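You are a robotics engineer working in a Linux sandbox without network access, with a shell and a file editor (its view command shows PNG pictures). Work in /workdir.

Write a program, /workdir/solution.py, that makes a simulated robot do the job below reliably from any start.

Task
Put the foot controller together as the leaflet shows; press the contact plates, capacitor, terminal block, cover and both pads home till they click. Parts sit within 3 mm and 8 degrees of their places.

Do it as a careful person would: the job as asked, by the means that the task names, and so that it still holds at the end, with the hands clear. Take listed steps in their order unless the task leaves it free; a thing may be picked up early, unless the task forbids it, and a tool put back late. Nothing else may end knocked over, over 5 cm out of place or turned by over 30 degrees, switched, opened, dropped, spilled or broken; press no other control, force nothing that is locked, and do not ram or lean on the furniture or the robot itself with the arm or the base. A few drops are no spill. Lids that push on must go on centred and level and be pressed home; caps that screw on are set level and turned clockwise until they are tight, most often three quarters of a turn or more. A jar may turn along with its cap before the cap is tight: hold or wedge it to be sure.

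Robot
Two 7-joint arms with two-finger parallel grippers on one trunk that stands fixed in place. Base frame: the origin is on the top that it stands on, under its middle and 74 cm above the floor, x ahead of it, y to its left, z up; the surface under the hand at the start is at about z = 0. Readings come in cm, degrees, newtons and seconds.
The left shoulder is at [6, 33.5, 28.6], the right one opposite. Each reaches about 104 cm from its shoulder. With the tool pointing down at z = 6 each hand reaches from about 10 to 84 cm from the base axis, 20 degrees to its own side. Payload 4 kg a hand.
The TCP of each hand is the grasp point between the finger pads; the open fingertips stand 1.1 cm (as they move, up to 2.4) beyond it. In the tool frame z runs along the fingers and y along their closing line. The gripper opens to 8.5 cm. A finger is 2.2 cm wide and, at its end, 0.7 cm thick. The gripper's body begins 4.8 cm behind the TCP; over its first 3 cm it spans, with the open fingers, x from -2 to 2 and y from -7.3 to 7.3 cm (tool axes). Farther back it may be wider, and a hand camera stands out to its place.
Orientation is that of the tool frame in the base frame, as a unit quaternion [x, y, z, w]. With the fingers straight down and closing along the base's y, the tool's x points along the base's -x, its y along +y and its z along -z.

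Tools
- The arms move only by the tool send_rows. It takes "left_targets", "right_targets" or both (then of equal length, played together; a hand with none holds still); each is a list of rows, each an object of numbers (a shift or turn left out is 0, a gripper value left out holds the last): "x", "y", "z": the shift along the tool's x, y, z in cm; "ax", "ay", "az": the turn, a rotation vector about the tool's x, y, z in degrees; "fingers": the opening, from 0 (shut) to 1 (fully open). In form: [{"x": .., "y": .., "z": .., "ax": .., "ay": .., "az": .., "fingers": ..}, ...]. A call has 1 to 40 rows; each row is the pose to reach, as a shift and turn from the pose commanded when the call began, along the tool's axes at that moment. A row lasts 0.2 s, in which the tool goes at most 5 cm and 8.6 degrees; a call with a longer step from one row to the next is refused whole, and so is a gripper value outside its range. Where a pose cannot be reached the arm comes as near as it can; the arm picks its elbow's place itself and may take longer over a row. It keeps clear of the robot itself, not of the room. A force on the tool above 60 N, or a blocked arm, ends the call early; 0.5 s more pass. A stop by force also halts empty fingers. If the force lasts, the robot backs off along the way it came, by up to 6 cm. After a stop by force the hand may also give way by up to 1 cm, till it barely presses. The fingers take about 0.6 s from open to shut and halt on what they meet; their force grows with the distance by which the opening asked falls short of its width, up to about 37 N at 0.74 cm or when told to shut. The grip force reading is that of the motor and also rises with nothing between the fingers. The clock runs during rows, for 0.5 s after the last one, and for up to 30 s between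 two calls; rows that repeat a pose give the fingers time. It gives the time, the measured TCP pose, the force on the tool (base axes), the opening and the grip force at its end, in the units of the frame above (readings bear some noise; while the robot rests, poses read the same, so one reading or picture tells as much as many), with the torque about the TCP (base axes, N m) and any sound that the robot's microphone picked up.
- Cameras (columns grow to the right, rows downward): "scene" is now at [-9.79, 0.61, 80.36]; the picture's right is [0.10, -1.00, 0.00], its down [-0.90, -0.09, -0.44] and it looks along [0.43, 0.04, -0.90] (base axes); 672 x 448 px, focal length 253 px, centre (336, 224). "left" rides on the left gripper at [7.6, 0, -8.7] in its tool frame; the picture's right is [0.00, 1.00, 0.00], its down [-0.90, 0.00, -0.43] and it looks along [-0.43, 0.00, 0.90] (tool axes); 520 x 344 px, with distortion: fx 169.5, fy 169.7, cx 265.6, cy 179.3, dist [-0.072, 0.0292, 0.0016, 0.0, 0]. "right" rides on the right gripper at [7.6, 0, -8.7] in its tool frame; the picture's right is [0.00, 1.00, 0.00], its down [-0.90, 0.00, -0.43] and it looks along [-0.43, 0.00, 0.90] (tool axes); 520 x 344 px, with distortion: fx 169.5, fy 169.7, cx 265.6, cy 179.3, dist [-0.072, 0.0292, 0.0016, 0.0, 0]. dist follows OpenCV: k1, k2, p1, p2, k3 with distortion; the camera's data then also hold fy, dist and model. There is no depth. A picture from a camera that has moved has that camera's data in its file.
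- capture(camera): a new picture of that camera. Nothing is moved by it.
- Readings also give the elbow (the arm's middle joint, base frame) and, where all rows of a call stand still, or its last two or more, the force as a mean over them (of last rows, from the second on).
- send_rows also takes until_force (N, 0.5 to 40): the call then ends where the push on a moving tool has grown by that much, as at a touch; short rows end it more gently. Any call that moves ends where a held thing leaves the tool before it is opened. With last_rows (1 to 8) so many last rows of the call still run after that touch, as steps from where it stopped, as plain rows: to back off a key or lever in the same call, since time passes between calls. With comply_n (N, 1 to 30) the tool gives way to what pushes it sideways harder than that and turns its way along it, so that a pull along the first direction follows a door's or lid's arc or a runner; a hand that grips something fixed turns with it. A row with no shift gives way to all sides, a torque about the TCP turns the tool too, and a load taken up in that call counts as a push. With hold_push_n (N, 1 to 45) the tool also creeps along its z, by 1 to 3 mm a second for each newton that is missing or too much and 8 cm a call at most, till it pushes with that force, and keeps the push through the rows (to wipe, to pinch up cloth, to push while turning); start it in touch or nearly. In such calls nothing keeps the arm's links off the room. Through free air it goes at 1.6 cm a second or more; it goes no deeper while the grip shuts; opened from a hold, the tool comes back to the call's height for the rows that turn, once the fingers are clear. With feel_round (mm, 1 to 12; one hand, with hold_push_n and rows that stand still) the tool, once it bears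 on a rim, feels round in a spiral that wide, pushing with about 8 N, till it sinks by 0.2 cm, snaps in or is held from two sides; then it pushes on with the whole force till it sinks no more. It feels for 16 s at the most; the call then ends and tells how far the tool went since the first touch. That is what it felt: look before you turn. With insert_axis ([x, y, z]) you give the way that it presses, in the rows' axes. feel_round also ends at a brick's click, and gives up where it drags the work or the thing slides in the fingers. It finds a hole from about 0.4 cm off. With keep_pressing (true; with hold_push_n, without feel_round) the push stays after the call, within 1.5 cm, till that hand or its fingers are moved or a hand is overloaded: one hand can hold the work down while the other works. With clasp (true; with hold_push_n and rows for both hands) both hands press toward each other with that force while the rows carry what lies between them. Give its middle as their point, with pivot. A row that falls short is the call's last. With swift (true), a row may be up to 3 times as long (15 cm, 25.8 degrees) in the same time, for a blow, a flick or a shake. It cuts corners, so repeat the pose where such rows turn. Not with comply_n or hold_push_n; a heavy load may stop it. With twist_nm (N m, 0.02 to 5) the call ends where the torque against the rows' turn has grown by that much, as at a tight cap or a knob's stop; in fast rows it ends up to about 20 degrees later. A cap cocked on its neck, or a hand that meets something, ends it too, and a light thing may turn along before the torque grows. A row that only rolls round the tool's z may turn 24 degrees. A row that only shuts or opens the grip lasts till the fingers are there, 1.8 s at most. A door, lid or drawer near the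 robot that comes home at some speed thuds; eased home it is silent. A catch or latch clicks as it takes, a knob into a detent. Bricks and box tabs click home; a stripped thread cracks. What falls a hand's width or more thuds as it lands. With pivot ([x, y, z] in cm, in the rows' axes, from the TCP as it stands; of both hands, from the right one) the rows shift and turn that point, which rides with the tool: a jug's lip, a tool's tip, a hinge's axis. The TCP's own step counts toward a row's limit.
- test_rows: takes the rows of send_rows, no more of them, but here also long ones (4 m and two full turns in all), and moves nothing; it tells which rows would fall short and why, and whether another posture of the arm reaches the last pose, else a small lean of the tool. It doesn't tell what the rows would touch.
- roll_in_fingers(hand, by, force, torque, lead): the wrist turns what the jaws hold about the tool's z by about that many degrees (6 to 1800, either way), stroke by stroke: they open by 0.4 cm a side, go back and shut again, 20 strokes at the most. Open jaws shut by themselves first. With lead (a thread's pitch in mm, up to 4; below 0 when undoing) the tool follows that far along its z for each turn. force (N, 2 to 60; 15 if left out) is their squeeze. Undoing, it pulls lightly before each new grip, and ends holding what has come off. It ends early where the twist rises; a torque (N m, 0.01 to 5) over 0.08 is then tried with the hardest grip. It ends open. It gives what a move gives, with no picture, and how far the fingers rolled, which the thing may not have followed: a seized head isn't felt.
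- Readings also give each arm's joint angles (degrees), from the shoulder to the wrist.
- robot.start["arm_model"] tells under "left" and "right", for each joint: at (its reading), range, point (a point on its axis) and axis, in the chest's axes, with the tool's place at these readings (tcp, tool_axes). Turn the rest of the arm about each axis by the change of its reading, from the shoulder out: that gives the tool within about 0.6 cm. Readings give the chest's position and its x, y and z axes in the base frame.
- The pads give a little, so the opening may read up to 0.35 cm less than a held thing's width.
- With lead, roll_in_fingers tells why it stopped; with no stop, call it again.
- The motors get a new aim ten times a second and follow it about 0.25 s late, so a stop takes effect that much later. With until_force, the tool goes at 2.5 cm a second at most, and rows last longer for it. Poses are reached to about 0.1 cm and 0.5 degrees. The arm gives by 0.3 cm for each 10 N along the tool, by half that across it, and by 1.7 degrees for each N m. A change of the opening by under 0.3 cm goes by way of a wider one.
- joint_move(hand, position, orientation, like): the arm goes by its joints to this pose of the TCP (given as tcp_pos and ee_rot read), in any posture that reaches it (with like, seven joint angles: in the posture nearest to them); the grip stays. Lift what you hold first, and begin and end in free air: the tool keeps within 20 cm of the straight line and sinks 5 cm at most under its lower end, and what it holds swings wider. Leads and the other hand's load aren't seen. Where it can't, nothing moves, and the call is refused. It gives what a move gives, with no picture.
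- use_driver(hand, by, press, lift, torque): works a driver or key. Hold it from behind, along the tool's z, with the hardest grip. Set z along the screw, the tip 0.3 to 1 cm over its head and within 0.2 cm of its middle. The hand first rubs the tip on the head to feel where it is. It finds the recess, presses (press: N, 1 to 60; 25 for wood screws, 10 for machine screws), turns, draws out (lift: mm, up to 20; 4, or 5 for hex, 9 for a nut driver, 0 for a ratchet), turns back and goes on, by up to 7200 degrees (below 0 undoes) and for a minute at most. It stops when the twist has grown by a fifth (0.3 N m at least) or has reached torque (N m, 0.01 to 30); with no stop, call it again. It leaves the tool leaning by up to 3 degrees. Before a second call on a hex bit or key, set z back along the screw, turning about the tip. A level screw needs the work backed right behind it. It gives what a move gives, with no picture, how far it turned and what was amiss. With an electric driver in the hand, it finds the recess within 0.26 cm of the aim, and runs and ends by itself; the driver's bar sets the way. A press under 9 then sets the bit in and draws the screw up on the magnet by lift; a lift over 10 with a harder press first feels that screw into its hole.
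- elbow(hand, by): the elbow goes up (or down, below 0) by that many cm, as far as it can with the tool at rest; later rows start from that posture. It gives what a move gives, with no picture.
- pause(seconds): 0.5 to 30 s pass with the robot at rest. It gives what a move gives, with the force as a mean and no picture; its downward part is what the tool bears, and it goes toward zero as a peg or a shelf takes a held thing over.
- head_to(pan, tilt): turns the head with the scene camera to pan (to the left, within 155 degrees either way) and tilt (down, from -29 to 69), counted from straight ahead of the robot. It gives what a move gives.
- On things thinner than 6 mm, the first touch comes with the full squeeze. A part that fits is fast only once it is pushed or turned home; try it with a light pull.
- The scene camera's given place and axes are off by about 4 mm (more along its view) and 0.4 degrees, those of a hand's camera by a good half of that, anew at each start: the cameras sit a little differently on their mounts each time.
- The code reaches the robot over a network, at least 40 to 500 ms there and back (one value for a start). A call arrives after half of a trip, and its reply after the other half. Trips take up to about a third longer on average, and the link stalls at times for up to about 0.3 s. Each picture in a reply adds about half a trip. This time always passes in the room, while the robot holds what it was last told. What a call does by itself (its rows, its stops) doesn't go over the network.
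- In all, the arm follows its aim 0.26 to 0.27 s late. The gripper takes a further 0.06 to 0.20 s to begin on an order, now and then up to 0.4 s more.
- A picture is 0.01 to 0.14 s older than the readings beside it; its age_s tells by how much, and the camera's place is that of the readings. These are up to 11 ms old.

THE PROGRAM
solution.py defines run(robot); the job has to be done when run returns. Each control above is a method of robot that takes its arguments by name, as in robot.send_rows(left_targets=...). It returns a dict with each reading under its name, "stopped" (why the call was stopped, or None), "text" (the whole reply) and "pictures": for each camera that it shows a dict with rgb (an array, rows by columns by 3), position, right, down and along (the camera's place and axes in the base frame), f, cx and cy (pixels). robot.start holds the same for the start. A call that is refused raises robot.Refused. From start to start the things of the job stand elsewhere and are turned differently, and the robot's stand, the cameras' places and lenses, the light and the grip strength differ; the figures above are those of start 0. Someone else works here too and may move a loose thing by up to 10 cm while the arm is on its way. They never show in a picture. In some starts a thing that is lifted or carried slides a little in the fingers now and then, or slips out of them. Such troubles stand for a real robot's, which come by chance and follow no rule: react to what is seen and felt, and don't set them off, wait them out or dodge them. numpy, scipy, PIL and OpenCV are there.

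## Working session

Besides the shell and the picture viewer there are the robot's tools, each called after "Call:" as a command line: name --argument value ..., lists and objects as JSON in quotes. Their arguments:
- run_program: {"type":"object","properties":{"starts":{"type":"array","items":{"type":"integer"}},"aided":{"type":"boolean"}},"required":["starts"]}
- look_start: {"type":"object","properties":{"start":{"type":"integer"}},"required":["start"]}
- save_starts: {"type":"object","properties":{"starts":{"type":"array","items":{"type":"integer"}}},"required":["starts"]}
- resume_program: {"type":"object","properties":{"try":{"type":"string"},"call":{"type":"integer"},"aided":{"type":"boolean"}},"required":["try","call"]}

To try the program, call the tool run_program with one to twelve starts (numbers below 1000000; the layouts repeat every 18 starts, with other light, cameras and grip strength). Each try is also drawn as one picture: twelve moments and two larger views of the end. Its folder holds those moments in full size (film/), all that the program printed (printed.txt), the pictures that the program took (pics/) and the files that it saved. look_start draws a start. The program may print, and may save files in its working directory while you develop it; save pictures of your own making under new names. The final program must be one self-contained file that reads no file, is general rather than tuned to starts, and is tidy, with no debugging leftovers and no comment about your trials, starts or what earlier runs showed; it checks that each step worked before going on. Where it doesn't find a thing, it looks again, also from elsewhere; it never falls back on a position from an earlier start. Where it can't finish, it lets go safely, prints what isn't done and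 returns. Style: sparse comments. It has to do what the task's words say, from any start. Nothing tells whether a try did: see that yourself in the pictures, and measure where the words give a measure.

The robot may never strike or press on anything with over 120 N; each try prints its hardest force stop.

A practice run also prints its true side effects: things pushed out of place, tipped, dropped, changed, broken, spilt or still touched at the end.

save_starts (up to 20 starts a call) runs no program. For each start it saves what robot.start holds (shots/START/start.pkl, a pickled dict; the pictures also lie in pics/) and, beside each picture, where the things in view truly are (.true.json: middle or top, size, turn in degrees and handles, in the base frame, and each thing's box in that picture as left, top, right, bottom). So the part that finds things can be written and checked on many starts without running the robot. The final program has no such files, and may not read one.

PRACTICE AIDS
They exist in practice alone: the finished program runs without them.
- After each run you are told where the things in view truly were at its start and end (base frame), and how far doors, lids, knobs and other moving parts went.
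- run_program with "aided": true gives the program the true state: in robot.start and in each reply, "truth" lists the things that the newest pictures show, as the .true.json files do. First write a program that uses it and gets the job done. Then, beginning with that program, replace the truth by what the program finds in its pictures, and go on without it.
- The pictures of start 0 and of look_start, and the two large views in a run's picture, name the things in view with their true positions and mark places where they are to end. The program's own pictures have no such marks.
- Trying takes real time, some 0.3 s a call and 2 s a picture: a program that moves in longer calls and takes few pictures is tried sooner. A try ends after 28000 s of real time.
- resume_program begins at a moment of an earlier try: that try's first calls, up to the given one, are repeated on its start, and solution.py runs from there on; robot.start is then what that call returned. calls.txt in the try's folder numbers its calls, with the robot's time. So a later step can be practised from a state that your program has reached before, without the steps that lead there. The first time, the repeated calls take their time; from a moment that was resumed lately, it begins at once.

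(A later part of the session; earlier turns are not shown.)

```bash
cd /workdir && wc -l dev/*.py && cat dev/a_geo.py dev/b_shape.py dev/c_parts.py
```

```text
   89 dev/a_geo.py
   78 dev/b_shape.py
  129 dev/c_parts.py
   12 dev/crop.py
  335 dev/d_vision.py
   13 dev/drops.py
   20 dev/e1.py
   45 dev/e2.py
   60 dev/e3.py
  227 dev/e_arm.py
   35 dev/explore_lib.py
  104 dev/f_plan.py
  371 dev/g_job.py
   26 dev/h_drop.py
    5 dev/h_slip.py
   15 dev/hooks.py
   35 dev/lib0.py
   25 dev/off.py
   14 dev/show.py
    9 dev/slips.py
    2 dev/sub.py
   82 dev/tools.py
   58 dev/z_debug.py
 1789 total
"""Assembles the foot controller. Lengths are in cm, angles in degrees, poses are 4x4 matrices."""
import itertools
from collections import namedtuple
from contextlib import suppress

import cv2
import numpy as np
from scipy import ndimage
from scipy.spatial.transform import Rotation

HANDS = ('left', 'right')


class Trouble(Exception):
    """A step did not work out."""


# ---------------------------------------------------------------- poses

def shift(x=0.0, y=0.0, z=0.0):
    pose = np.eye(4)
    pose[:3, 3] = x, y, z
    return pose


def turn(x=0.0, y=0.0, z=0.0):
    pose = np.eye(4)
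    pose[:3, :3] = cv2.Rodrigues(np.radians([x, y, z]))[0]
    return pose


def flat(x, y, yaw=0.0, z=0.0):
    return shift(x, y, z) @ turn(z=yaw)


def inv(pose):
    out = np.eye(4)
    out[:3, :3] = pose[:3, :3].T
    out[:3, 3] = -pose[:3, :3].T @ pose[:3, 3]
    return out


def apply(pose, points):
    return np.asarray(points, float) @ pose[:3, :3].T + pose[:3, 3]


def rotvec(pose):
    return Rotation.from_matrix(pose[:3, :3]).as_rotvec(degrees=True)


def norm(vector):
    return np.linalg.norm(vector, axis=-1)


def first(pair):
    return pair[0]


def bearing(vector):
    return float(np.degrees(np.arctan2(vector[1], vector[0])))


def wrap(angle, period=360.0):
    return (angle + period / 2) % period - period / 2


def gap(a, b):
    """Distance and angle between two poses."""
    return norm(a[:3, 3] - b[:3, 3]), norm(rotvec(inv(a) @ b))


def blend(a, b, share):
    step = inv(a) @ b
    return a @ shift(*share * step[:3, 3]) @ turn(*share * rotvec(step))


def swing(a, b):
    """Rotation vector of the shortest turn from direction a to direction b."""
    axis = np.cross(a, b)
    return axis / max(norm(axis), 1e-9) * np.degrees(np.arctan2(norm(axis), np.dot(a, b)))


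DOWN = turn(y=180)
MOUNT = shift(7.6, 0, -8.7) @ turn(z=90) @ turn(x=-25.46)


def tool_at(x, y, z, yaw, tilt=0.0):
    return flat(x, y, yaw, z) @ DOWN @ turn(y=tilt)


# ---------------------------------------------------------------- shapes

class Prism:
    """A convex outline drawn out along z. Of its edges, those named can be seen: top, bottom, upright."""

    def __init__(self, outline, low, high, edges='tbu', frame=None):
        frame = np.eye(4) if frame is None else frame
        count, axes = len(outline), frame[:3, :3].T
        side = np.roll(outline, -1, 0) - outline
        normals = np.c_[side[:, 1], -side[:, 0], np.zeros(count)] / norm(side)[:, None] @ axes
        bottom, top = (apply(frame, np.c_[outline, np.full(count, z)]) for z in (low, high))
        self.corners = np.vstack([bottom, top])
        self.normals = np.vstack([normals, -axes[2], axes[2]])
        self.offsets = np.sum(self.normals * np.vstack([bottom, bottom[0], top[0]]), 1)
        self.edges = []
        for i in range(count):
            j = (i + 1) % count
            if 't' in edges:
                self.edges.append((top[i], top[j], normals[i], axes[2], True))
            if 'b' in edges:
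                self.edges.append((bottom[i], bottom[j], normals[i], -axes[2], True))
            if 'u' in edges:
                self.edges.append((bottom[i], top[i], normals[i], normals[i - 1], count == 4))

    def hides(self, eye, points):
        start = self.normals @ eye - self.offsets + 0.01
        rate = (points - eye) @ self.normals.T
        rate[np.abs(rate) < 1e-9] = 1e-9
        enter = np.where(rate < 0, -start / rate, 0).max(1)
        leave = np.where(rate > 0, -start / rate, 1).min(1)
        return enter < np.minimum(leave, 1)

    def distance(self, points):
        return (points @ self.normals.T - self.offsets).max(-1)


def box(length, width, low, high, x=0.0, y=0.0, **options):
    return Prism(np.array([[1, 1], [-1, 1], [-1, -1], [1, -1]]) * [length / 2, width / 2] + [x, y], low, high, **options)


def disc(diameter, low, high, x=0.0, y=0.0, **options):
    angles = np.arange(24) * np.pi / 12
    return Prism(np.c_[np.cos(angles), np.sin(angles)] * diameter * 0.503 + [x, y], low, high, **options)


class Shape:
    """Solid prisms, and marks that only add edges, with points sampled along the edges."""

    def __init__(self, solids, marks=(), spacing=0.2):
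        self.solids = solids
        self.corners = np.vstack([solid.corners for solid in solids])
        self.size = np.ptp(self.corners, axis=0)
        self.middle = self.corners.min(0) + self.size / 2
        self.radius = norm(self.corners - self.middle).max()
        rows = []
        for prism in [*solids, *marks]:
            for a, b, left, right, sharp in prism.edges:
                count = int(norm(b - a) / spacing + 0.7)
                rows += [np.r_[a + (b - a) * (k + 0.5) / count, (b - a) / norm(b - a), left, right, sharp]
                         for k in range(count)]
        self.points, self.tangents, self.left, self.right, sharp = np.split(np.array(rows), [3, 6, 9, 12], 1)
        self.sharp = sharp[:, 0] > 0

    def hides(self, eye, points):
        return np.any([solid.hides(eye, points) for solid in self.solids], 0)

    def distance(self, points):
        return np.min([solid.distance(points) for solid in self.solids], 0)

    def edges_from(self, eye):
        """Points and directions of the edges that face the eye, and which of them are outlines."""
        sight = eye - self.points
        left, right = np.sum(sight * self.left, 1) > 0, np.sum(sight * self.right, 1) > 0
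        seen = np.flatnonzero((left ^ right) | (left & self.sharp))
        seen = seen[~self.hides(eye, self.points[seen])]
        return self.points[seen], self.tangents[seen], (left ^ right)[seen]



def walls(length, width, thickness, low, high, x=0.0, y=0.0, **options):
    return ([box(thickness, width, low, high, x + s * (length - thickness) / 2, y, **options) for s in (-1, 1)]
            + [box(length, thickness, low, high, x, y + s * (width - thickness) / 2, **options) for s in (-1, 1)])


# ---------------------------------------------------------------- the kit

# A way to pinch a part: the closing line, the width along it, half the size of what the pads may bear on,
# and whether the fingers have room for it at the part's seat.
Pinch = namedtuple('Pinch', 'closing width extent fitting')


def faces(size, axes, fitting):
    return [Pinch(sign * np.eye(3)[i], size[i], np.divide(size, 2), axis in fitting)
            for i, axis in enumerate('xyz') if axis in axes for sign in (1, -1)]


def barrel(diameter, length, frame=np.eye(4), fitting=True):
    return [Pinch((frame @ turn(z=angle))[:3, 0], diameter, frame[:3, 2] * length / 2, fitting)
            for angle in range(0, 360, 15)]


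class Kind:
    """A sort of thing. It looks the same after a turn by period (0: round) and, if it flips, upside down.
    It is pinched about the point hold; to fit it, with the fingertips at height tip on it."""

    def __init__(self, name, shape, colours, pinches=(), hold=None, tip=0.15, period=180, clicks=False, flips=True,
                 tumbles=(), heights=(0.0,)):
        self.name, self.shape, self.colours, self.period = name, shape, colours.split(), period
        self.pinches, self.hold, self.tip = pinches, shape.middle if hold is None else np.array(hold), tip
        self.clicks, self.flips = clicks, flips
        self.stands = [shift(z=height) for height in heights]
        self.tumbles = [self.resting(turn(*tumble)) for tumble in tumbles]
        self.rests = [np.eye(4), *[twin for rest in self.tumbles for twin in self.twins(rest)], self.resting(turn(180))]

    def resting(self, pose):
        return shift(z=-apply(pose, self.shape.corners)[:, 2].min()) @ pose

    def twins(self, pose):
        return [pose @ turn(z=angle) for angle in range(0, 360, self.period or 15)]

    def rolled(self, pose, angle=180):
        return pose @ shift(*self.shape.middle) @ turn(angle) @ shift(*-self.shape.middle)

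    def middle(self, pose):
        return apply(pose, self.shape.middle)


SIGNS = list(itertools.product((-1, 1), repeat=2))
POST, POCKET, SOCKET, BOSS = 4.8, -3.2, 2.9, -1.5

JIG = Shape([box(17, 9.2, 0, 0.7), *[box(1.41, 3.64, 0, 0.8, a * 9.255, b * 4.25) for a, b in SIGNS],
             *[box(3.93, 1.42, 0, 0.78, a * 7.995, b * 5.36) for a, b in SIGNS]], spacing=0.3)
BASE = Kind('base', Shape(
    [*JIG.solids, *walls(16.45, 8.65, 0.25, 0.7, 1.5, edges='t'), disc(0.9, 0.7, 2.5, POST),
     *walls(9, 5.1, 0.2, 0.7, 1.1, POCKET, edges='t'),
     *[wall for y in (-SOCKET, SOCKET) for wall in walls(3.2, 2, 0.2, 0.7, 1.1, POST, y, edges='t')]],
    [box(2.2, 1, 0.7, 0.71, POST, y, edges='t') for y in (-SOCKET, SOCKET)], 0.3), 'black wood')
LEAFLET = Kind('leaflet', Shape(
    [Prism(np.array([[-9.7, 0], [9.7, 0], [0, 26.5]]), -21, 21, frame=turn(z=90) @ turn(x=90))], spacing=1.0), 'paper glare')
BLOCK = Kind('porcelain block', Shape(
    [box(8.35, 4.5, 0, 0.6, edges='b'), *walls(8.35, 4.5, 0.27, 0.6, 1.4, edges='tu'), box(5.8, 1.2, 0.6, 1.4),
     *[disc(0.5, 1.4, 2.55, x) for x in (-1.9, 1.9)]]),
    'white glare', faces((8.4, 4.5, 1.4), 'y', 'y'), hold=(0, 0, 0.7), tip=0.55, flips=False)
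ROD = Kind('carbon rod', Shape([disc(1.2, -2.8, 2.8, frame=shift(z=0.6) @ turn(y=90))]), 'black',
           faces((5.6, 1, 1), 'x', 'x') + barrel(1.2, 4, turn(y=90), False), tip=0.5, heights=(0.8, 0.0))
CONTACT = Kind('contact plate', Shape([box(0.74, 3.78, 0, 2.18)]), 'brass glare', faces((0.8, 3.8, 2.2), 'xyz', 'y'),
               tip=1.05, clicks=True, tumbles=[(0, 90), (90, 0)])
PLATE = Kind('porcelain plate', Shape([box(5.6, 4.4, 0, 0.8)], [disc(0.66, 0, 0.8, x, edges='t') for x in (-1.9, 1.9)]),
             'white glare', faces((5.6, 4.4, 0.8), 'xyz', 'y'))
TERMINAL = Kind('terminal block', Shape([box(2.57, 1.37, 0, 1.77)]), 'blue', faces((2.6, 1.4, 1.8), 'xyz', 'xy'),
                tip=1.0, clicks=True, tumbles=[(90, 0), (0, 90)])
CAPACITOR = Kind('capacitor', Shape([box(2.57, 1.37, 0, 1.97)]), 'yellow glare', faces((2.6, 1.4, 2), 'xyz', 'xy'),
                 tip=1.05, clicks=True, tumbles=[(90, 0), (0, 90)])
SPRING = Kind('spring', Shape([disc(1.5, 0, 2.15)]), 'steel glare', barrel(1.6, 2.2) + faces((1.2, 1.2, 2.2), 'z', ''),
              tip=0.7, period=0, tumbles=[(90, 0)])
PLUNGER = Kind('plunger', Shape([disc(3.38, 0, 0.35), disc(2.56, 0.35, 3.32)]), 'green',
               barrel(2.6, 3.3) + faces((2, 2, 3.4), 'z', ''), tip=1.5, period=0, flips=False, tumbles=[(98, 0)])
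COVER = Kind('cover', Shape([box(17, 9.17, 0, 2.73), box(2.55, 4.35, 2.73, 3.96, BOSS)],
                            [disc(2.83, 0, 2.73, POST, edges='t')]), 'cream glare', faces((2.6, 4.4, 1.2), 'xy', 'xy'),
             hold=(BOSS, 0, 3.35), tip=2.95, period=360, clicks=True, flips=False)
HEEL = Kind('heel pad', Shape([box(3.28, 5.06, 0, 1.17)]), 'black', faces((3.3, 5.1, 1.2), 'xyz', 'xy'), clicks=True,
            tumbles=[(0, 90)])
TOE = Kind('toe pad', Shape([disc(3.48, 0, 1.1)]), 'red', barrel(3.5, 1.1) + faces((2.6, 2.6, 1.2), 'z', ''), period=0,
           clicks=True, tumbles=[(90, 0)])

# The leaflet's steps: the part, its seat in the base's frame, and how far above the seat it starts to engage.
STEPS = [(BLOCK, (POCKET, 0, 0.7), 0.4),
         (ROD, (POCKET, 1.29, 1.3), 1.4), (ROD, (POCKET, -1.29, 1.3), 1.4),
         (CONTACT, (POCKET - 3.4, 0, 1.3), 1.2), (CONTACT, (POCKET + 3.4, 0, 1.3), 1.2),
         (PLATE, (POCKET, 0, 2.5), 0.9),
         (TERMINAL, (POST, -SOCKET, 0.7), 0.4), (CAPACITOR, (POST, SOCKET, 0.7), 0.4),
         (SPRING, (POST, 0, 0.7), 1.8),
         (PLUNGER, (POST, 0, 1.5), 1.4),
         (COVER, (0, 0, 1.1), 1.3),
         (HEEL, (BOSS, 0, 4.3), 0.75), (TOE, (POST, 0, 4.1), 0.75)]


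class Part:
    def __init__(self, kind, place, entry):
        self.kind, self.place, self.entry = kind, shift(*place), entry
        self.pose = self.held = self.width = None
        self.seated = self.astray = self.fallen = False


# ---------------------------------------------------------------- the gripper

def tip_reach(opening):
    """How far the fingertips stand beyond the TCP."""
    return float(np.interp(opening, [0, 1.5, 3, 4.5, 6, 8.5], [2.40, 2.43, 2.36, 2.17, 1.87, 1.09]))


def finger_solids(opening):
    tip, half = tip_reach(opening), opening / 2
    return [solid for s in (-1, 1) for solid in (box(2.2, 0.9, tip - 3.8, tip, y=s * (half + 0.45)),
                                                 box(2.2, 1.8, tip - 6.5, tip - 3.8, y=s * (half + 0.9)))]


def hand_spheres(opening):
    """Spheres (x, y, z, radius) that stand for the fingers, gripper, camera and wrist."""
    tip, half = tip_reach(opening), opening / 2
    side = [(x, half + 0.38, tip - z, 0.38) for x in (-0.72, 0, 0.72) for z in (0.38, 1.1, 1.8)]
    side += [(x, half + y, tip - 0.15, 0.15) for x in (-0.95, 0.95) for y in (0.15, 0.6)]
    side += [(x, half + 0.55, tip - z, 0.55) for x in (-0.55, 0.55) for z in (2.4, 3.3)]
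    side += [(0, half + 1.3, tip - 4.9, 1.4), (0, min(half + 3, 5.3), -6.6, 2), (0, 4, -9, 2.2), (5.8, 3, -15, 2.2)]
    middle = [(7.6, 0, -9.5, 2.2), *[(0, 0, -z, 4.7) for z in range(11, 36, 4)]]
    return np.vstack([side, np.array(side) * [1, -1, 1, 1], middle])
```

```bash
cd /workdir && cat dev/d_vision.py
```

```text
# ---------------------------------------------------------------- pictures

MAT_TINT = np.array([-0.145, -0.115], np.float32)
# Ranges of hue, chroma and lightness, after each picture is balanced on the bench mat.
COLOURS = {
    'mat': ((-162, -120), (0.125, 0.26), (-1.0, 0.7)),
    'black': ((-180, 180), (0, 0.16), (-9, -0.45)),
    'white': ((-180, 180), (0, 0.075), (-0.6, 9)),
    'paper': ((-180, 180), (0, 0.115), (-0.4, 9)),
    'steel': ((-180, 180), (0, 0.115), (-1.2, 9)),
    'cream': ((-105, -35), (0.045, 0.26), (-0.9, 9)),
    'wood': ((-66, -30), (0.17, 0.8), (-1.2, 9)),
    'yellow': ((-100, -66), (0.3, 9), (-9, 9)),
    'brass': ((-112, -66), (0.14, 9), (-9, 9)),
    'red': ((-30, 30), (0.35, 9), (-9, 9)),
    'green': ((-175, -135), (0.26, 9), (-9, 9)),
    'blue': ((105, 165), (0.17, 9), (-9, 9)),
}


def sample(image, pixels, method=cv2.INTER_LINEAR):
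    grid = pixels.astype(np.float32).reshape(len(pixels), -1, 2)
    return cv2.remap(image, grid, None, method).reshape(pixels.shape[:-1] + image.shape[2:])


def lookup(mask, pixels):
    return sample(mask.astype(np.uint8), pixels, cv2.INTER_NEAREST) > 0


def grown(mask, pixels):
    return cv2.dilate(mask.astype(np.uint8), cv2.getStructuringElement(cv2.MORPH_ELLIPSE, (2 * pixels + 1,) * 2)) > 0


class View:
    """A picture with its camera. A hand camera's pose follows its arm's calibrated mount."""

    def __init__(self, picture, arm=None):
        self.arm, self.rgb = arm, np.asarray(picture['rgb'], np.float32)
        self.size = self.rgb.shape[:2]
        self.focal = np.array([picture['f'], picture.get('fy', picture['f'])])
        self.centre = np.array([picture['cx'], picture['cy']]) - 0.5
        self.distortion = np.array(picture.get('dist', np.zeros(5)), float)
        self.blind = np.ones(self.size, bool)
        self.blind[3:-3, 3:-3] = False
        if arm:
            self.holder = arm.pose
            self.blind[int(self.centre[1] + 0.34 * self.focal[1]):] = True
            self.blind |= grown(self.silhouette(finger_solids(arm.opening), self.holder), 2)
        else:
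            self.holder = shift(*picture['position'])
            self.holder[:3, :3] = np.transpose([picture[axis] for axis in ('right', 'down', 'along')])
        self.read_colours()

    @property
    def pose(self):
        return self.holder @ self.arm.mount if self.arm else self.holder

    def read_colours(self):
        level = np.log(cv2.GaussianBlur(self.rgb, (0, 0), 0.8) + 8)
        tint, light = level[..., ::2] - level[..., 1:2], level[..., 1]
        mat = (np.abs(tint.mean(2) + 0.21) < 0.12) & (tint.max(2) < -0.04) & ~self.blind
        mat = mat if mat.sum() > 500 else ~self.blind
        tint = tint - np.median(tint[mat], 0) + MAT_TINT
        self.tone = np.degrees(np.arctan2(tint[..., 1], tint[..., 0])), norm(tint), light - np.median(light[mat])
        self.glare = (self.rgb.max(2) > 245) & (self.rgb.min(2) > 170)
        self.rgb *= 140 / np.median(self.rgb[mat][:, 1] + 1)
        self.mat = self.coloured('mat') & ~self.glare
        soft = np.log(cv2.GaussianBlur(self.rgb, (0, 0), 0.7) + 40)
        dx, dy = (cv2.Sobel(soft, cv2.CV_32F, *order, scale=1 / 8) for order in ((1, 0), (0, 1)))
        xx, yy, xy = (dx * dx).sum(2), (dy * dy).sum(2), (dx * dy).sum(2)
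        self.grain = np.dstack([xx - yy, 2 * xy]) / (xx + yy + 0.04 ** 2)[..., None]

    def coloured(self, *names):
        masks = [self.glare if name == 'glare' else
                 np.all([(low <= value) & (value <= high) for value, (low, high) in zip(self.tone, COLOURS[name])], 0)
                 for name in names]
        return np.any(masks, 0) & ~self.blind

    def lens(self, points):
        """Pixels of points given in the camera's frame."""
        x, y = np.moveaxis(points[..., :2] / np.maximum(points[..., 2:], 0.1), -1, 0).clip(-4, 4)
        k1, k2, p1, p2, k3 = self.distortion
        r = np.minimum(x * x + y * y, 4)
        radial = 1 + r * (k1 + r * (k2 + r * k3))
        return np.stack([x * radial + 2 * p1 * x * y + p2 * (r + 2 * x * x),
                         y * radial + 2 * p2 * x * y + p1 * (r + 2 * y * y)], -1) * self.focal + self.centre

    def project(self, points):
        return self.lens(apply(inv(self.pose), points))

    def point_at(self, pixel, height):
        ideal = cv2.undistortPoints(((pixel - self.centre) / self.focal).reshape(1, 1, 2), np.eye(3), self.distortion)
        eye, ray = self.pose[:3, 3], self.pose[:3, :3] @ np.r_[ideal.ravel(), 1]
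        return eye + ray * (height - eye[2]) / min(ray[2], -0.05)

    def sees(self, pixels):
        return lookup(~self.blind, pixels)

    def silhouette(self, solids, pose, origin=(0, 0), size=None):
        mask, relative = np.zeros(size or self.size, np.uint8), inv(self.pose) @ pose
        for solid in solids:
            pixels = (self.lens(apply(relative, solid.corners)) - origin) * 8
            cv2.fillConvexPoly(mask, cv2.convexHull(pixels.round().astype(np.int32)), 1, cv2.LINE_8, 3)
        return mask > 0

    def edges(self, shape, pose, others=()):
        """The shape's visible edge points, with their pixels and their normals in the picture."""
        eye = self.pose[:3, 3]
        points, tangents, outline = shape.edges_from(apply(inv(pose), eye))
        seen = np.ones(len(points), bool)
        for other, place in others:
            seen &= ~other.hides(apply(inv(place), eye), apply(inv(place) @ pose, points))
        pixels, ahead = self.project(apply(pose, [points[seen], (points + 0.05 * tangents)[seen]]))
        along = (ahead - pixels) / (norm(ahead - pixels)[:, None] + 1e-9)
        return points[seen], pixels, along[:, ::-1] * [-1, 1], outline[seen]

    def edge_offsets(self, image, pixels, normals, reach):
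        """How far along each normal the image has its edge, and whether it has one."""
        steps = np.arange(-reach - 1, reach + 1.01, 0.5)
        lines = pixels[:, None] + normals[:, None] * steps[:, None]
        profile = sum(sample(image, lines + normals[:, None, ::-1] * [k, -k], cv2.INTER_CUBIC) for k in (-1, 0, 1)) / 3
        slope = norm(profile[:, 2:] - profile[:, :-2])
        before, here, after = slope[:, :-2], slope[:, 1:-1], slope[:, 2:]
        merit = here * (here >= before) * (here > after) * np.exp(-0.5 * (steps[2:-2] / (0.6 * reach)) ** 2)
        best = np.arange(len(pixels)), merit.argmax(1)
        between = 0.25 * (before - after)[best] / np.minimum((before - 2 * here + after)[best], -1e-6)
        offsets = steps[2:-2][best[1]] + between.clip(-0.5, 0.5)
        return offsets, (merit[best] > 6) & self.sees(pixels) & self.sees(pixels + normals * offsets[:, None])

    def evidence(self, kind, others=()):
        """Per pixel: what speaks for the thing being there, for it ending there, and the direction of edges."""
        own = self.coloured(*kind.colours).astype(np.float32)
        layers = np.dstack([own - self.mat, self.mat * np.float32(0.5) - own, self.grain])
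        layers[self.blind] = 0
        for shape, pose in others:
            layers[self.silhouette(shape.solids, pose), :2] = 0
        return layers

    def response(self, kind, pose, evidence, reach):
        """The scores of the thing's image as it is slid over the picture by up to reach pixels."""
        _, pixels, normals, outline = self.edges(kind.shape, pose)
        origin = np.floor(pixels.min(0)).astype(int) - 7
        width, height = np.ceil(pixels.max(0)).astype(int) + 8 - origin
        inside = self.silhouette(kind.shape.solids, pose, origin, (height, width))
        ring = grown(inside, 6) & ~grown(inside, 2)
        stencil = np.zeros((height, width, 4), np.float32)
        stencil[..., 0], stencil[..., 1] = 0.5 * inside / inside.sum(), 0.25 * ring / ring.sum()
        (nx, ny), weights = normals.T, np.where(outline, 1, 0.5)
        columns, rows = (pixels - origin).round().astype(int).T
        for layer, direction in ((2, nx * nx - ny * ny), (3, 2 * nx * ny)):
            np.add.at(stencil[..., layer], (rows, columns), 0.5 * direction * weights / weights.sum())
        window = cv2.warpAffine(evidence, np.c_[np.eye(2), reach - origin], (width + 2 * reach, height + 2 * reach),
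                                flags=cv2.INTER_NEAREST)
        return cv2.matchTemplate(window, stencil, cv2.TM_CCORR)

    def match(self, kind, pose, evidence, reach=0):
        _, score, _, spot = cv2.minMaxLoc(self.response(kind, pose, evidence, reach))
        if reach:
            middle = kind.middle(pose)
            pose = shift(*self.point_at(self.project(middle) + spot - reach, middle[2]) - middle) @ pose
        return score, pose

    def blobs(self, kind, evidence, centre, radius, count):
        """Places within radius of centre where a patch has about the thing's colour and size."""
        shape = kind.shape
        cell = max(0.25, shape.radius / 12)
        ticks = np.arange(-radius - 2 * shape.radius, radius + 2 * shape.radius, cell)
        grid = np.dstack(np.meshgrid(ticks + centre[0], ticks + centre[1], min(shape.middle[2], 8)))
        plan = sample(evidence[..., 0].clip(0), self.project(grid))
        span = int(1.3 * shape.radius / cell) + 4
        distance = norm(np.dstack(np.mgrid[-span:span + 1, -span:span + 1])) * cell
        core = distance < np.sqrt(np.prod(np.ptp(shape.corners[:, :2], axis=0)) / np.pi)
        ring = (distance > 1.3 * shape.radius) & (distance <= span * cell)
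        response = cv2.filter2D(plan, -1, core / core.sum() - ring / ring.sum())
        response[norm(grid[..., :2] - centre[:2]) > radius] = 0
        places = []
        while len(places) < count and response.max() > 0.15:
            places.append(grid[np.unravel_index(response.argmax(), response.shape)])
            response[norm(grid - places[-1]) < 1.2 * shape.radius] = 0
        return places


def align(shape, views, placed, spread, reaches, others=(), rough=False):
    """Fits the parameters of placed(parameters, view), a pose, so that the shape's edges meet the pictures'.
    A rough fit heeds only the outline against the mat."""
    spread = np.array(spread, float)
    values, probes = np.zeros(len(spread)), np.diag(spread * 0.01)
    for reach in reaches:
        slopes, errors = [np.zeros((0, len(spread)))], [np.zeros(0)]
        for view in views:
            points, pixels, normals, _ = view.edges(shape, placed(values, view), others)
            if len(points):
                image = cv2.blur(np.dstack([view.mat * np.float32(50)] * 3), (3, 3)) if rough else view.rgb
                offsets, found = view.edge_offsets(image, pixels, normals, reach)
                if rough:
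                    found &= lookup(grown(~view.silhouette(shape.solids, placed(values, view)), 2), pixels)
                moved = view.project(np.array([apply(placed(values + probe, view), points) for probe in probes]))
                slopes.append(100 * np.sum((moved - pixels) * normals, 2).T[found])
                errors.append(offsets[found])
        slopes, errors, step = np.vstack(slopes), np.concatenate(errors), np.zeros(len(spread))
        for scale in np.geomspace(reach / 2, 0.4, 6):
            weighted = slopes.T / (1 + ((errors - slopes @ step) / scale) ** 2)
            step = np.linalg.solve(weighted @ slopes + np.eye(len(spread)), weighted @ errors - values / spread)
        values = values + step * spread
    return values


ON_BENCH = (0.5, 0.5, 1e-6, 1e-6, 1e-6, 10)
ANYHOW = (0.5, 0.5, 0.5, 8, 8, 8)
SLIDING = (1e-6, 1e-6, 0.4, 1e-6, 1e-6, 1e-6)


def refine(kind, pose, views, spread=ON_BENCH, axes=np.eye(4), reaches=(4, 3, 2, 1.5, 1.5), others=()):
    """The pose fitted to the pictures; spread tells how freely it shifts along and turns about the axes."""
    pivot = axes.copy()
    pivot[:3, 3] = kind.middle(pose)
    local = inv(pivot) @ pose

    def placed(values, _=None):
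        return pivot @ shift(*values[:3]) @ turn(*values[3:]) @ local

    return placed(align(kind.shape, views, placed, spread, reaches, others))


def support(kind, pose, view, others=()):
    """How well the picture's edges and colours bear out as much of the thing as is in sight, up to 1."""
    _, pixels, normals, outline = view.edges(kind.shape, pose, others)
    inside = view.silhouette(kind.shape.solids, pose) & ~view.blind
    if len(pixels) < 8 or not inside.any():
        return 0.0
    (nx, ny), weights = normals.T, np.where(outline, 1, 0.5) * view.sees(pixels)
    agreement = np.sum(sample(view.grain, pixels) * np.c_[nx * nx - ny * ny, 2 * nx * ny], 1)
    return float(agreement @ weights / max(weights.sum(), 8) + view.coloured(*kind.colours)[inside].mean()) / 2


def seek(view, kind, centre, radius, rests=None, others=(), count=4):
    """Scores and poses of what looks like the thing within radius of centre, the best first."""
    evidence, found = view.evidence(kind, others), []

    def best_turn(pose, angles, reach):
        pivot = shift(*kind.middle(pose))
        return max((view.match(kind, pivot @ turn(z=angle) @ inv(pivot) @ pose, evidence, reach) for angle in angles),
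                   key=first)[1]

    for place in view.blobs(kind, evidence, centre, radius, count):
        reach = int(0.6 * kind.shape.radius * view.focal[0] / norm(place - view.pose[:3, 3])) + 4
        for rest in rests or kind.stands:
            middle = kind.middle(rest)
            sweep = (kind.period or 1) if rest[2, 2] > 0.9 else 360
            pose = shift(*view.point_at(view.project(place), middle[2]) - middle) @ rest
            pose = best_turn(pose, range(0, sweep, 10), reach)
            pose = best_turn(pose, [end + fine for end in range(0, sweep, 180) for fine in range(-6, 7, 2)], reach)
            found.append(view.match(kind, refine(kind, pose, [view]), evidence))
    return sorted(found, key=first, reverse=True)


def attitudes(kind):
    """Turns that cover the ways the thing may have come to lie."""
    for lean in range(0, 181 if kind.tumbles else 41, 15 if kind.tumbles else 10):
        for heading in np.linspace(0, 360, int(18 * np.sin(np.radians(lean))) + 1, endpoint=False):
            for spin in range(0, kind.period or 1, 20):
                yield turn(z=heading) @ turn(x=lean) @ turn(z=spin - heading)


def seek_anyhow(views, kind, place, evidence):
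    """The best score and pose of the thing near a place, lying any way up, in pictures from several sides."""
    grid = place + np.moveaxis(np.mgrid[-2.4:2.5:0.2, -2.4:2.5:0.2, -1.8:1.9:0.2], 0, -1)
    slides = [view.project(grid) - view.project(place) + 40 for view in views]

    def best_place(attitude):
        centred = attitude @ shift(*-kind.shape.middle)
        scores = sum(sample(cv2.dilate(view.response(kind, shift(*place) @ centred, layers, 40), None), pixels)
                     for view, layers, pixels in zip(views, evidence, slides))
        return scores.max(), attitude, shift(*grid[np.unravel_index(scores.argmax(), scores.shape)]) @ centred

    found = []
    for best in sorted(map(best_place, attitudes(kind)), key=first)[-6:]:
        for angle in (8, 8, 4, 4, 2):
            best = max([best, *[best_place(turn(*angle * axis) @ best[1]) for axis in (*np.eye(3), *-np.eye(3))]], key=first)
        pose = refine(kind, best[2], views, ANYHOW)
        found.append((np.mean([view.match(kind, pose, layers)[0] for view, layers in zip(views, evidence)]), pose))
    return max(found, key=first)


def likely_places(views, kind, centre, evidence, count=2):
    """Points near centre at which all the pictures show the thing's colour."""
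    grid = np.moveaxis(np.mgrid[-10:10:0.4, -10:10:0.4, 0.6:6.5:0.4], 0, -1) + [*centre[:2], 0]
    votes = np.min([sample(cv2.GaussianBlur(layers[..., 0].clip(0), (0, 0), 4 * kind.shape.radius), view.project(grid))
                    for view, layers in zip(views, evidence)], 0)
    for _ in range(count):
        if votes.max() > 0.1:
            place = grid[np.unravel_index(votes.argmax(), votes.shape)]
            votes[norm(grid - place) < kind.shape.radius + 2] = 0
            yield place


def settled(kind, pose, views):
    """The pose made exact if the thing rests on the bench, else None."""
    for rest in kind.stands + kind.tumbles:
        for twin in kind.twins(rest):
            up, middle = pose[:3, :3] @ twin[2, :3], kind.middle(pose)
            if up[2] > 0.97 and abs(middle[2] - kind.middle(rest)[2]) < 0.25:
                level = shift(*middle[:2], kind.middle(rest)[2]) @ turn(*swing(up, [0, 0, 1])) @ shift(*-middle) @ pose
                return refine(kind, level, views)
    return None


def find_leaflet(views, base):
    """The leaflet's pose, from the long straight edge beside the base where the mat gives way to paper."""
    x, y = np.meshgrid(np.arange(-25, 25.1, 0.25), np.arange(-2, 2.1, 0.25))
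    stencil = np.where((np.abs(x) < 21) & (y > 0), 1.0, -1.0) * (y != 0) / x.size
    grid = np.dstack(np.meshgrid(np.arange(-45, 45, 0.25), np.arange(8, 45, 0.25), 0))
    found = []
    for side, skew in itertools.product((0, 180), range(-15, 16)):
        frame = base @ turn(z=side + skew)
        seen = sum(sample(np.dstack([view.coloured(*LEAFLET.colours), view.mat, ~view.blind]).astype(np.float32),
                          view.project(apply(frame, grid))) for view in views)
        plan = (seen[..., 0] - seen[..., 1]) / np.maximum(seen[..., 2], 1)
        _, score, _, (column, row) = cv2.minMaxLoc(cv2.matchTemplate(plan, stencil.astype(np.float32), cv2.TM_CCORR))
        found.append((score, frame @ shift(*grid[row, column] + [25, 2 + 9.7, 0])))
    score, pose = max(found, key=first)
    return pose if score > 0.35 else None


def orient_base(view, rough):
    """The base's pose in a hand camera's picture, its ends told apart by the yellow and blue sockets."""
    for score, pose in seek(view, BASE, rough[:3, 3], 6, count=1):
        for end in BASE.twins(pose):
            marks = [lookup(grown(view.coloured(colour), 3), view.project(apply(end, [[POST, y, 0.7]])))
                     for colour, y in (('yellow', SOCKET), ('blue', -SOCKET))]
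            if score > 0.5 and np.any(marks):
                return refine(BASE, end, [view])
    raise Trouble('the base is not where it seemed to be')
```

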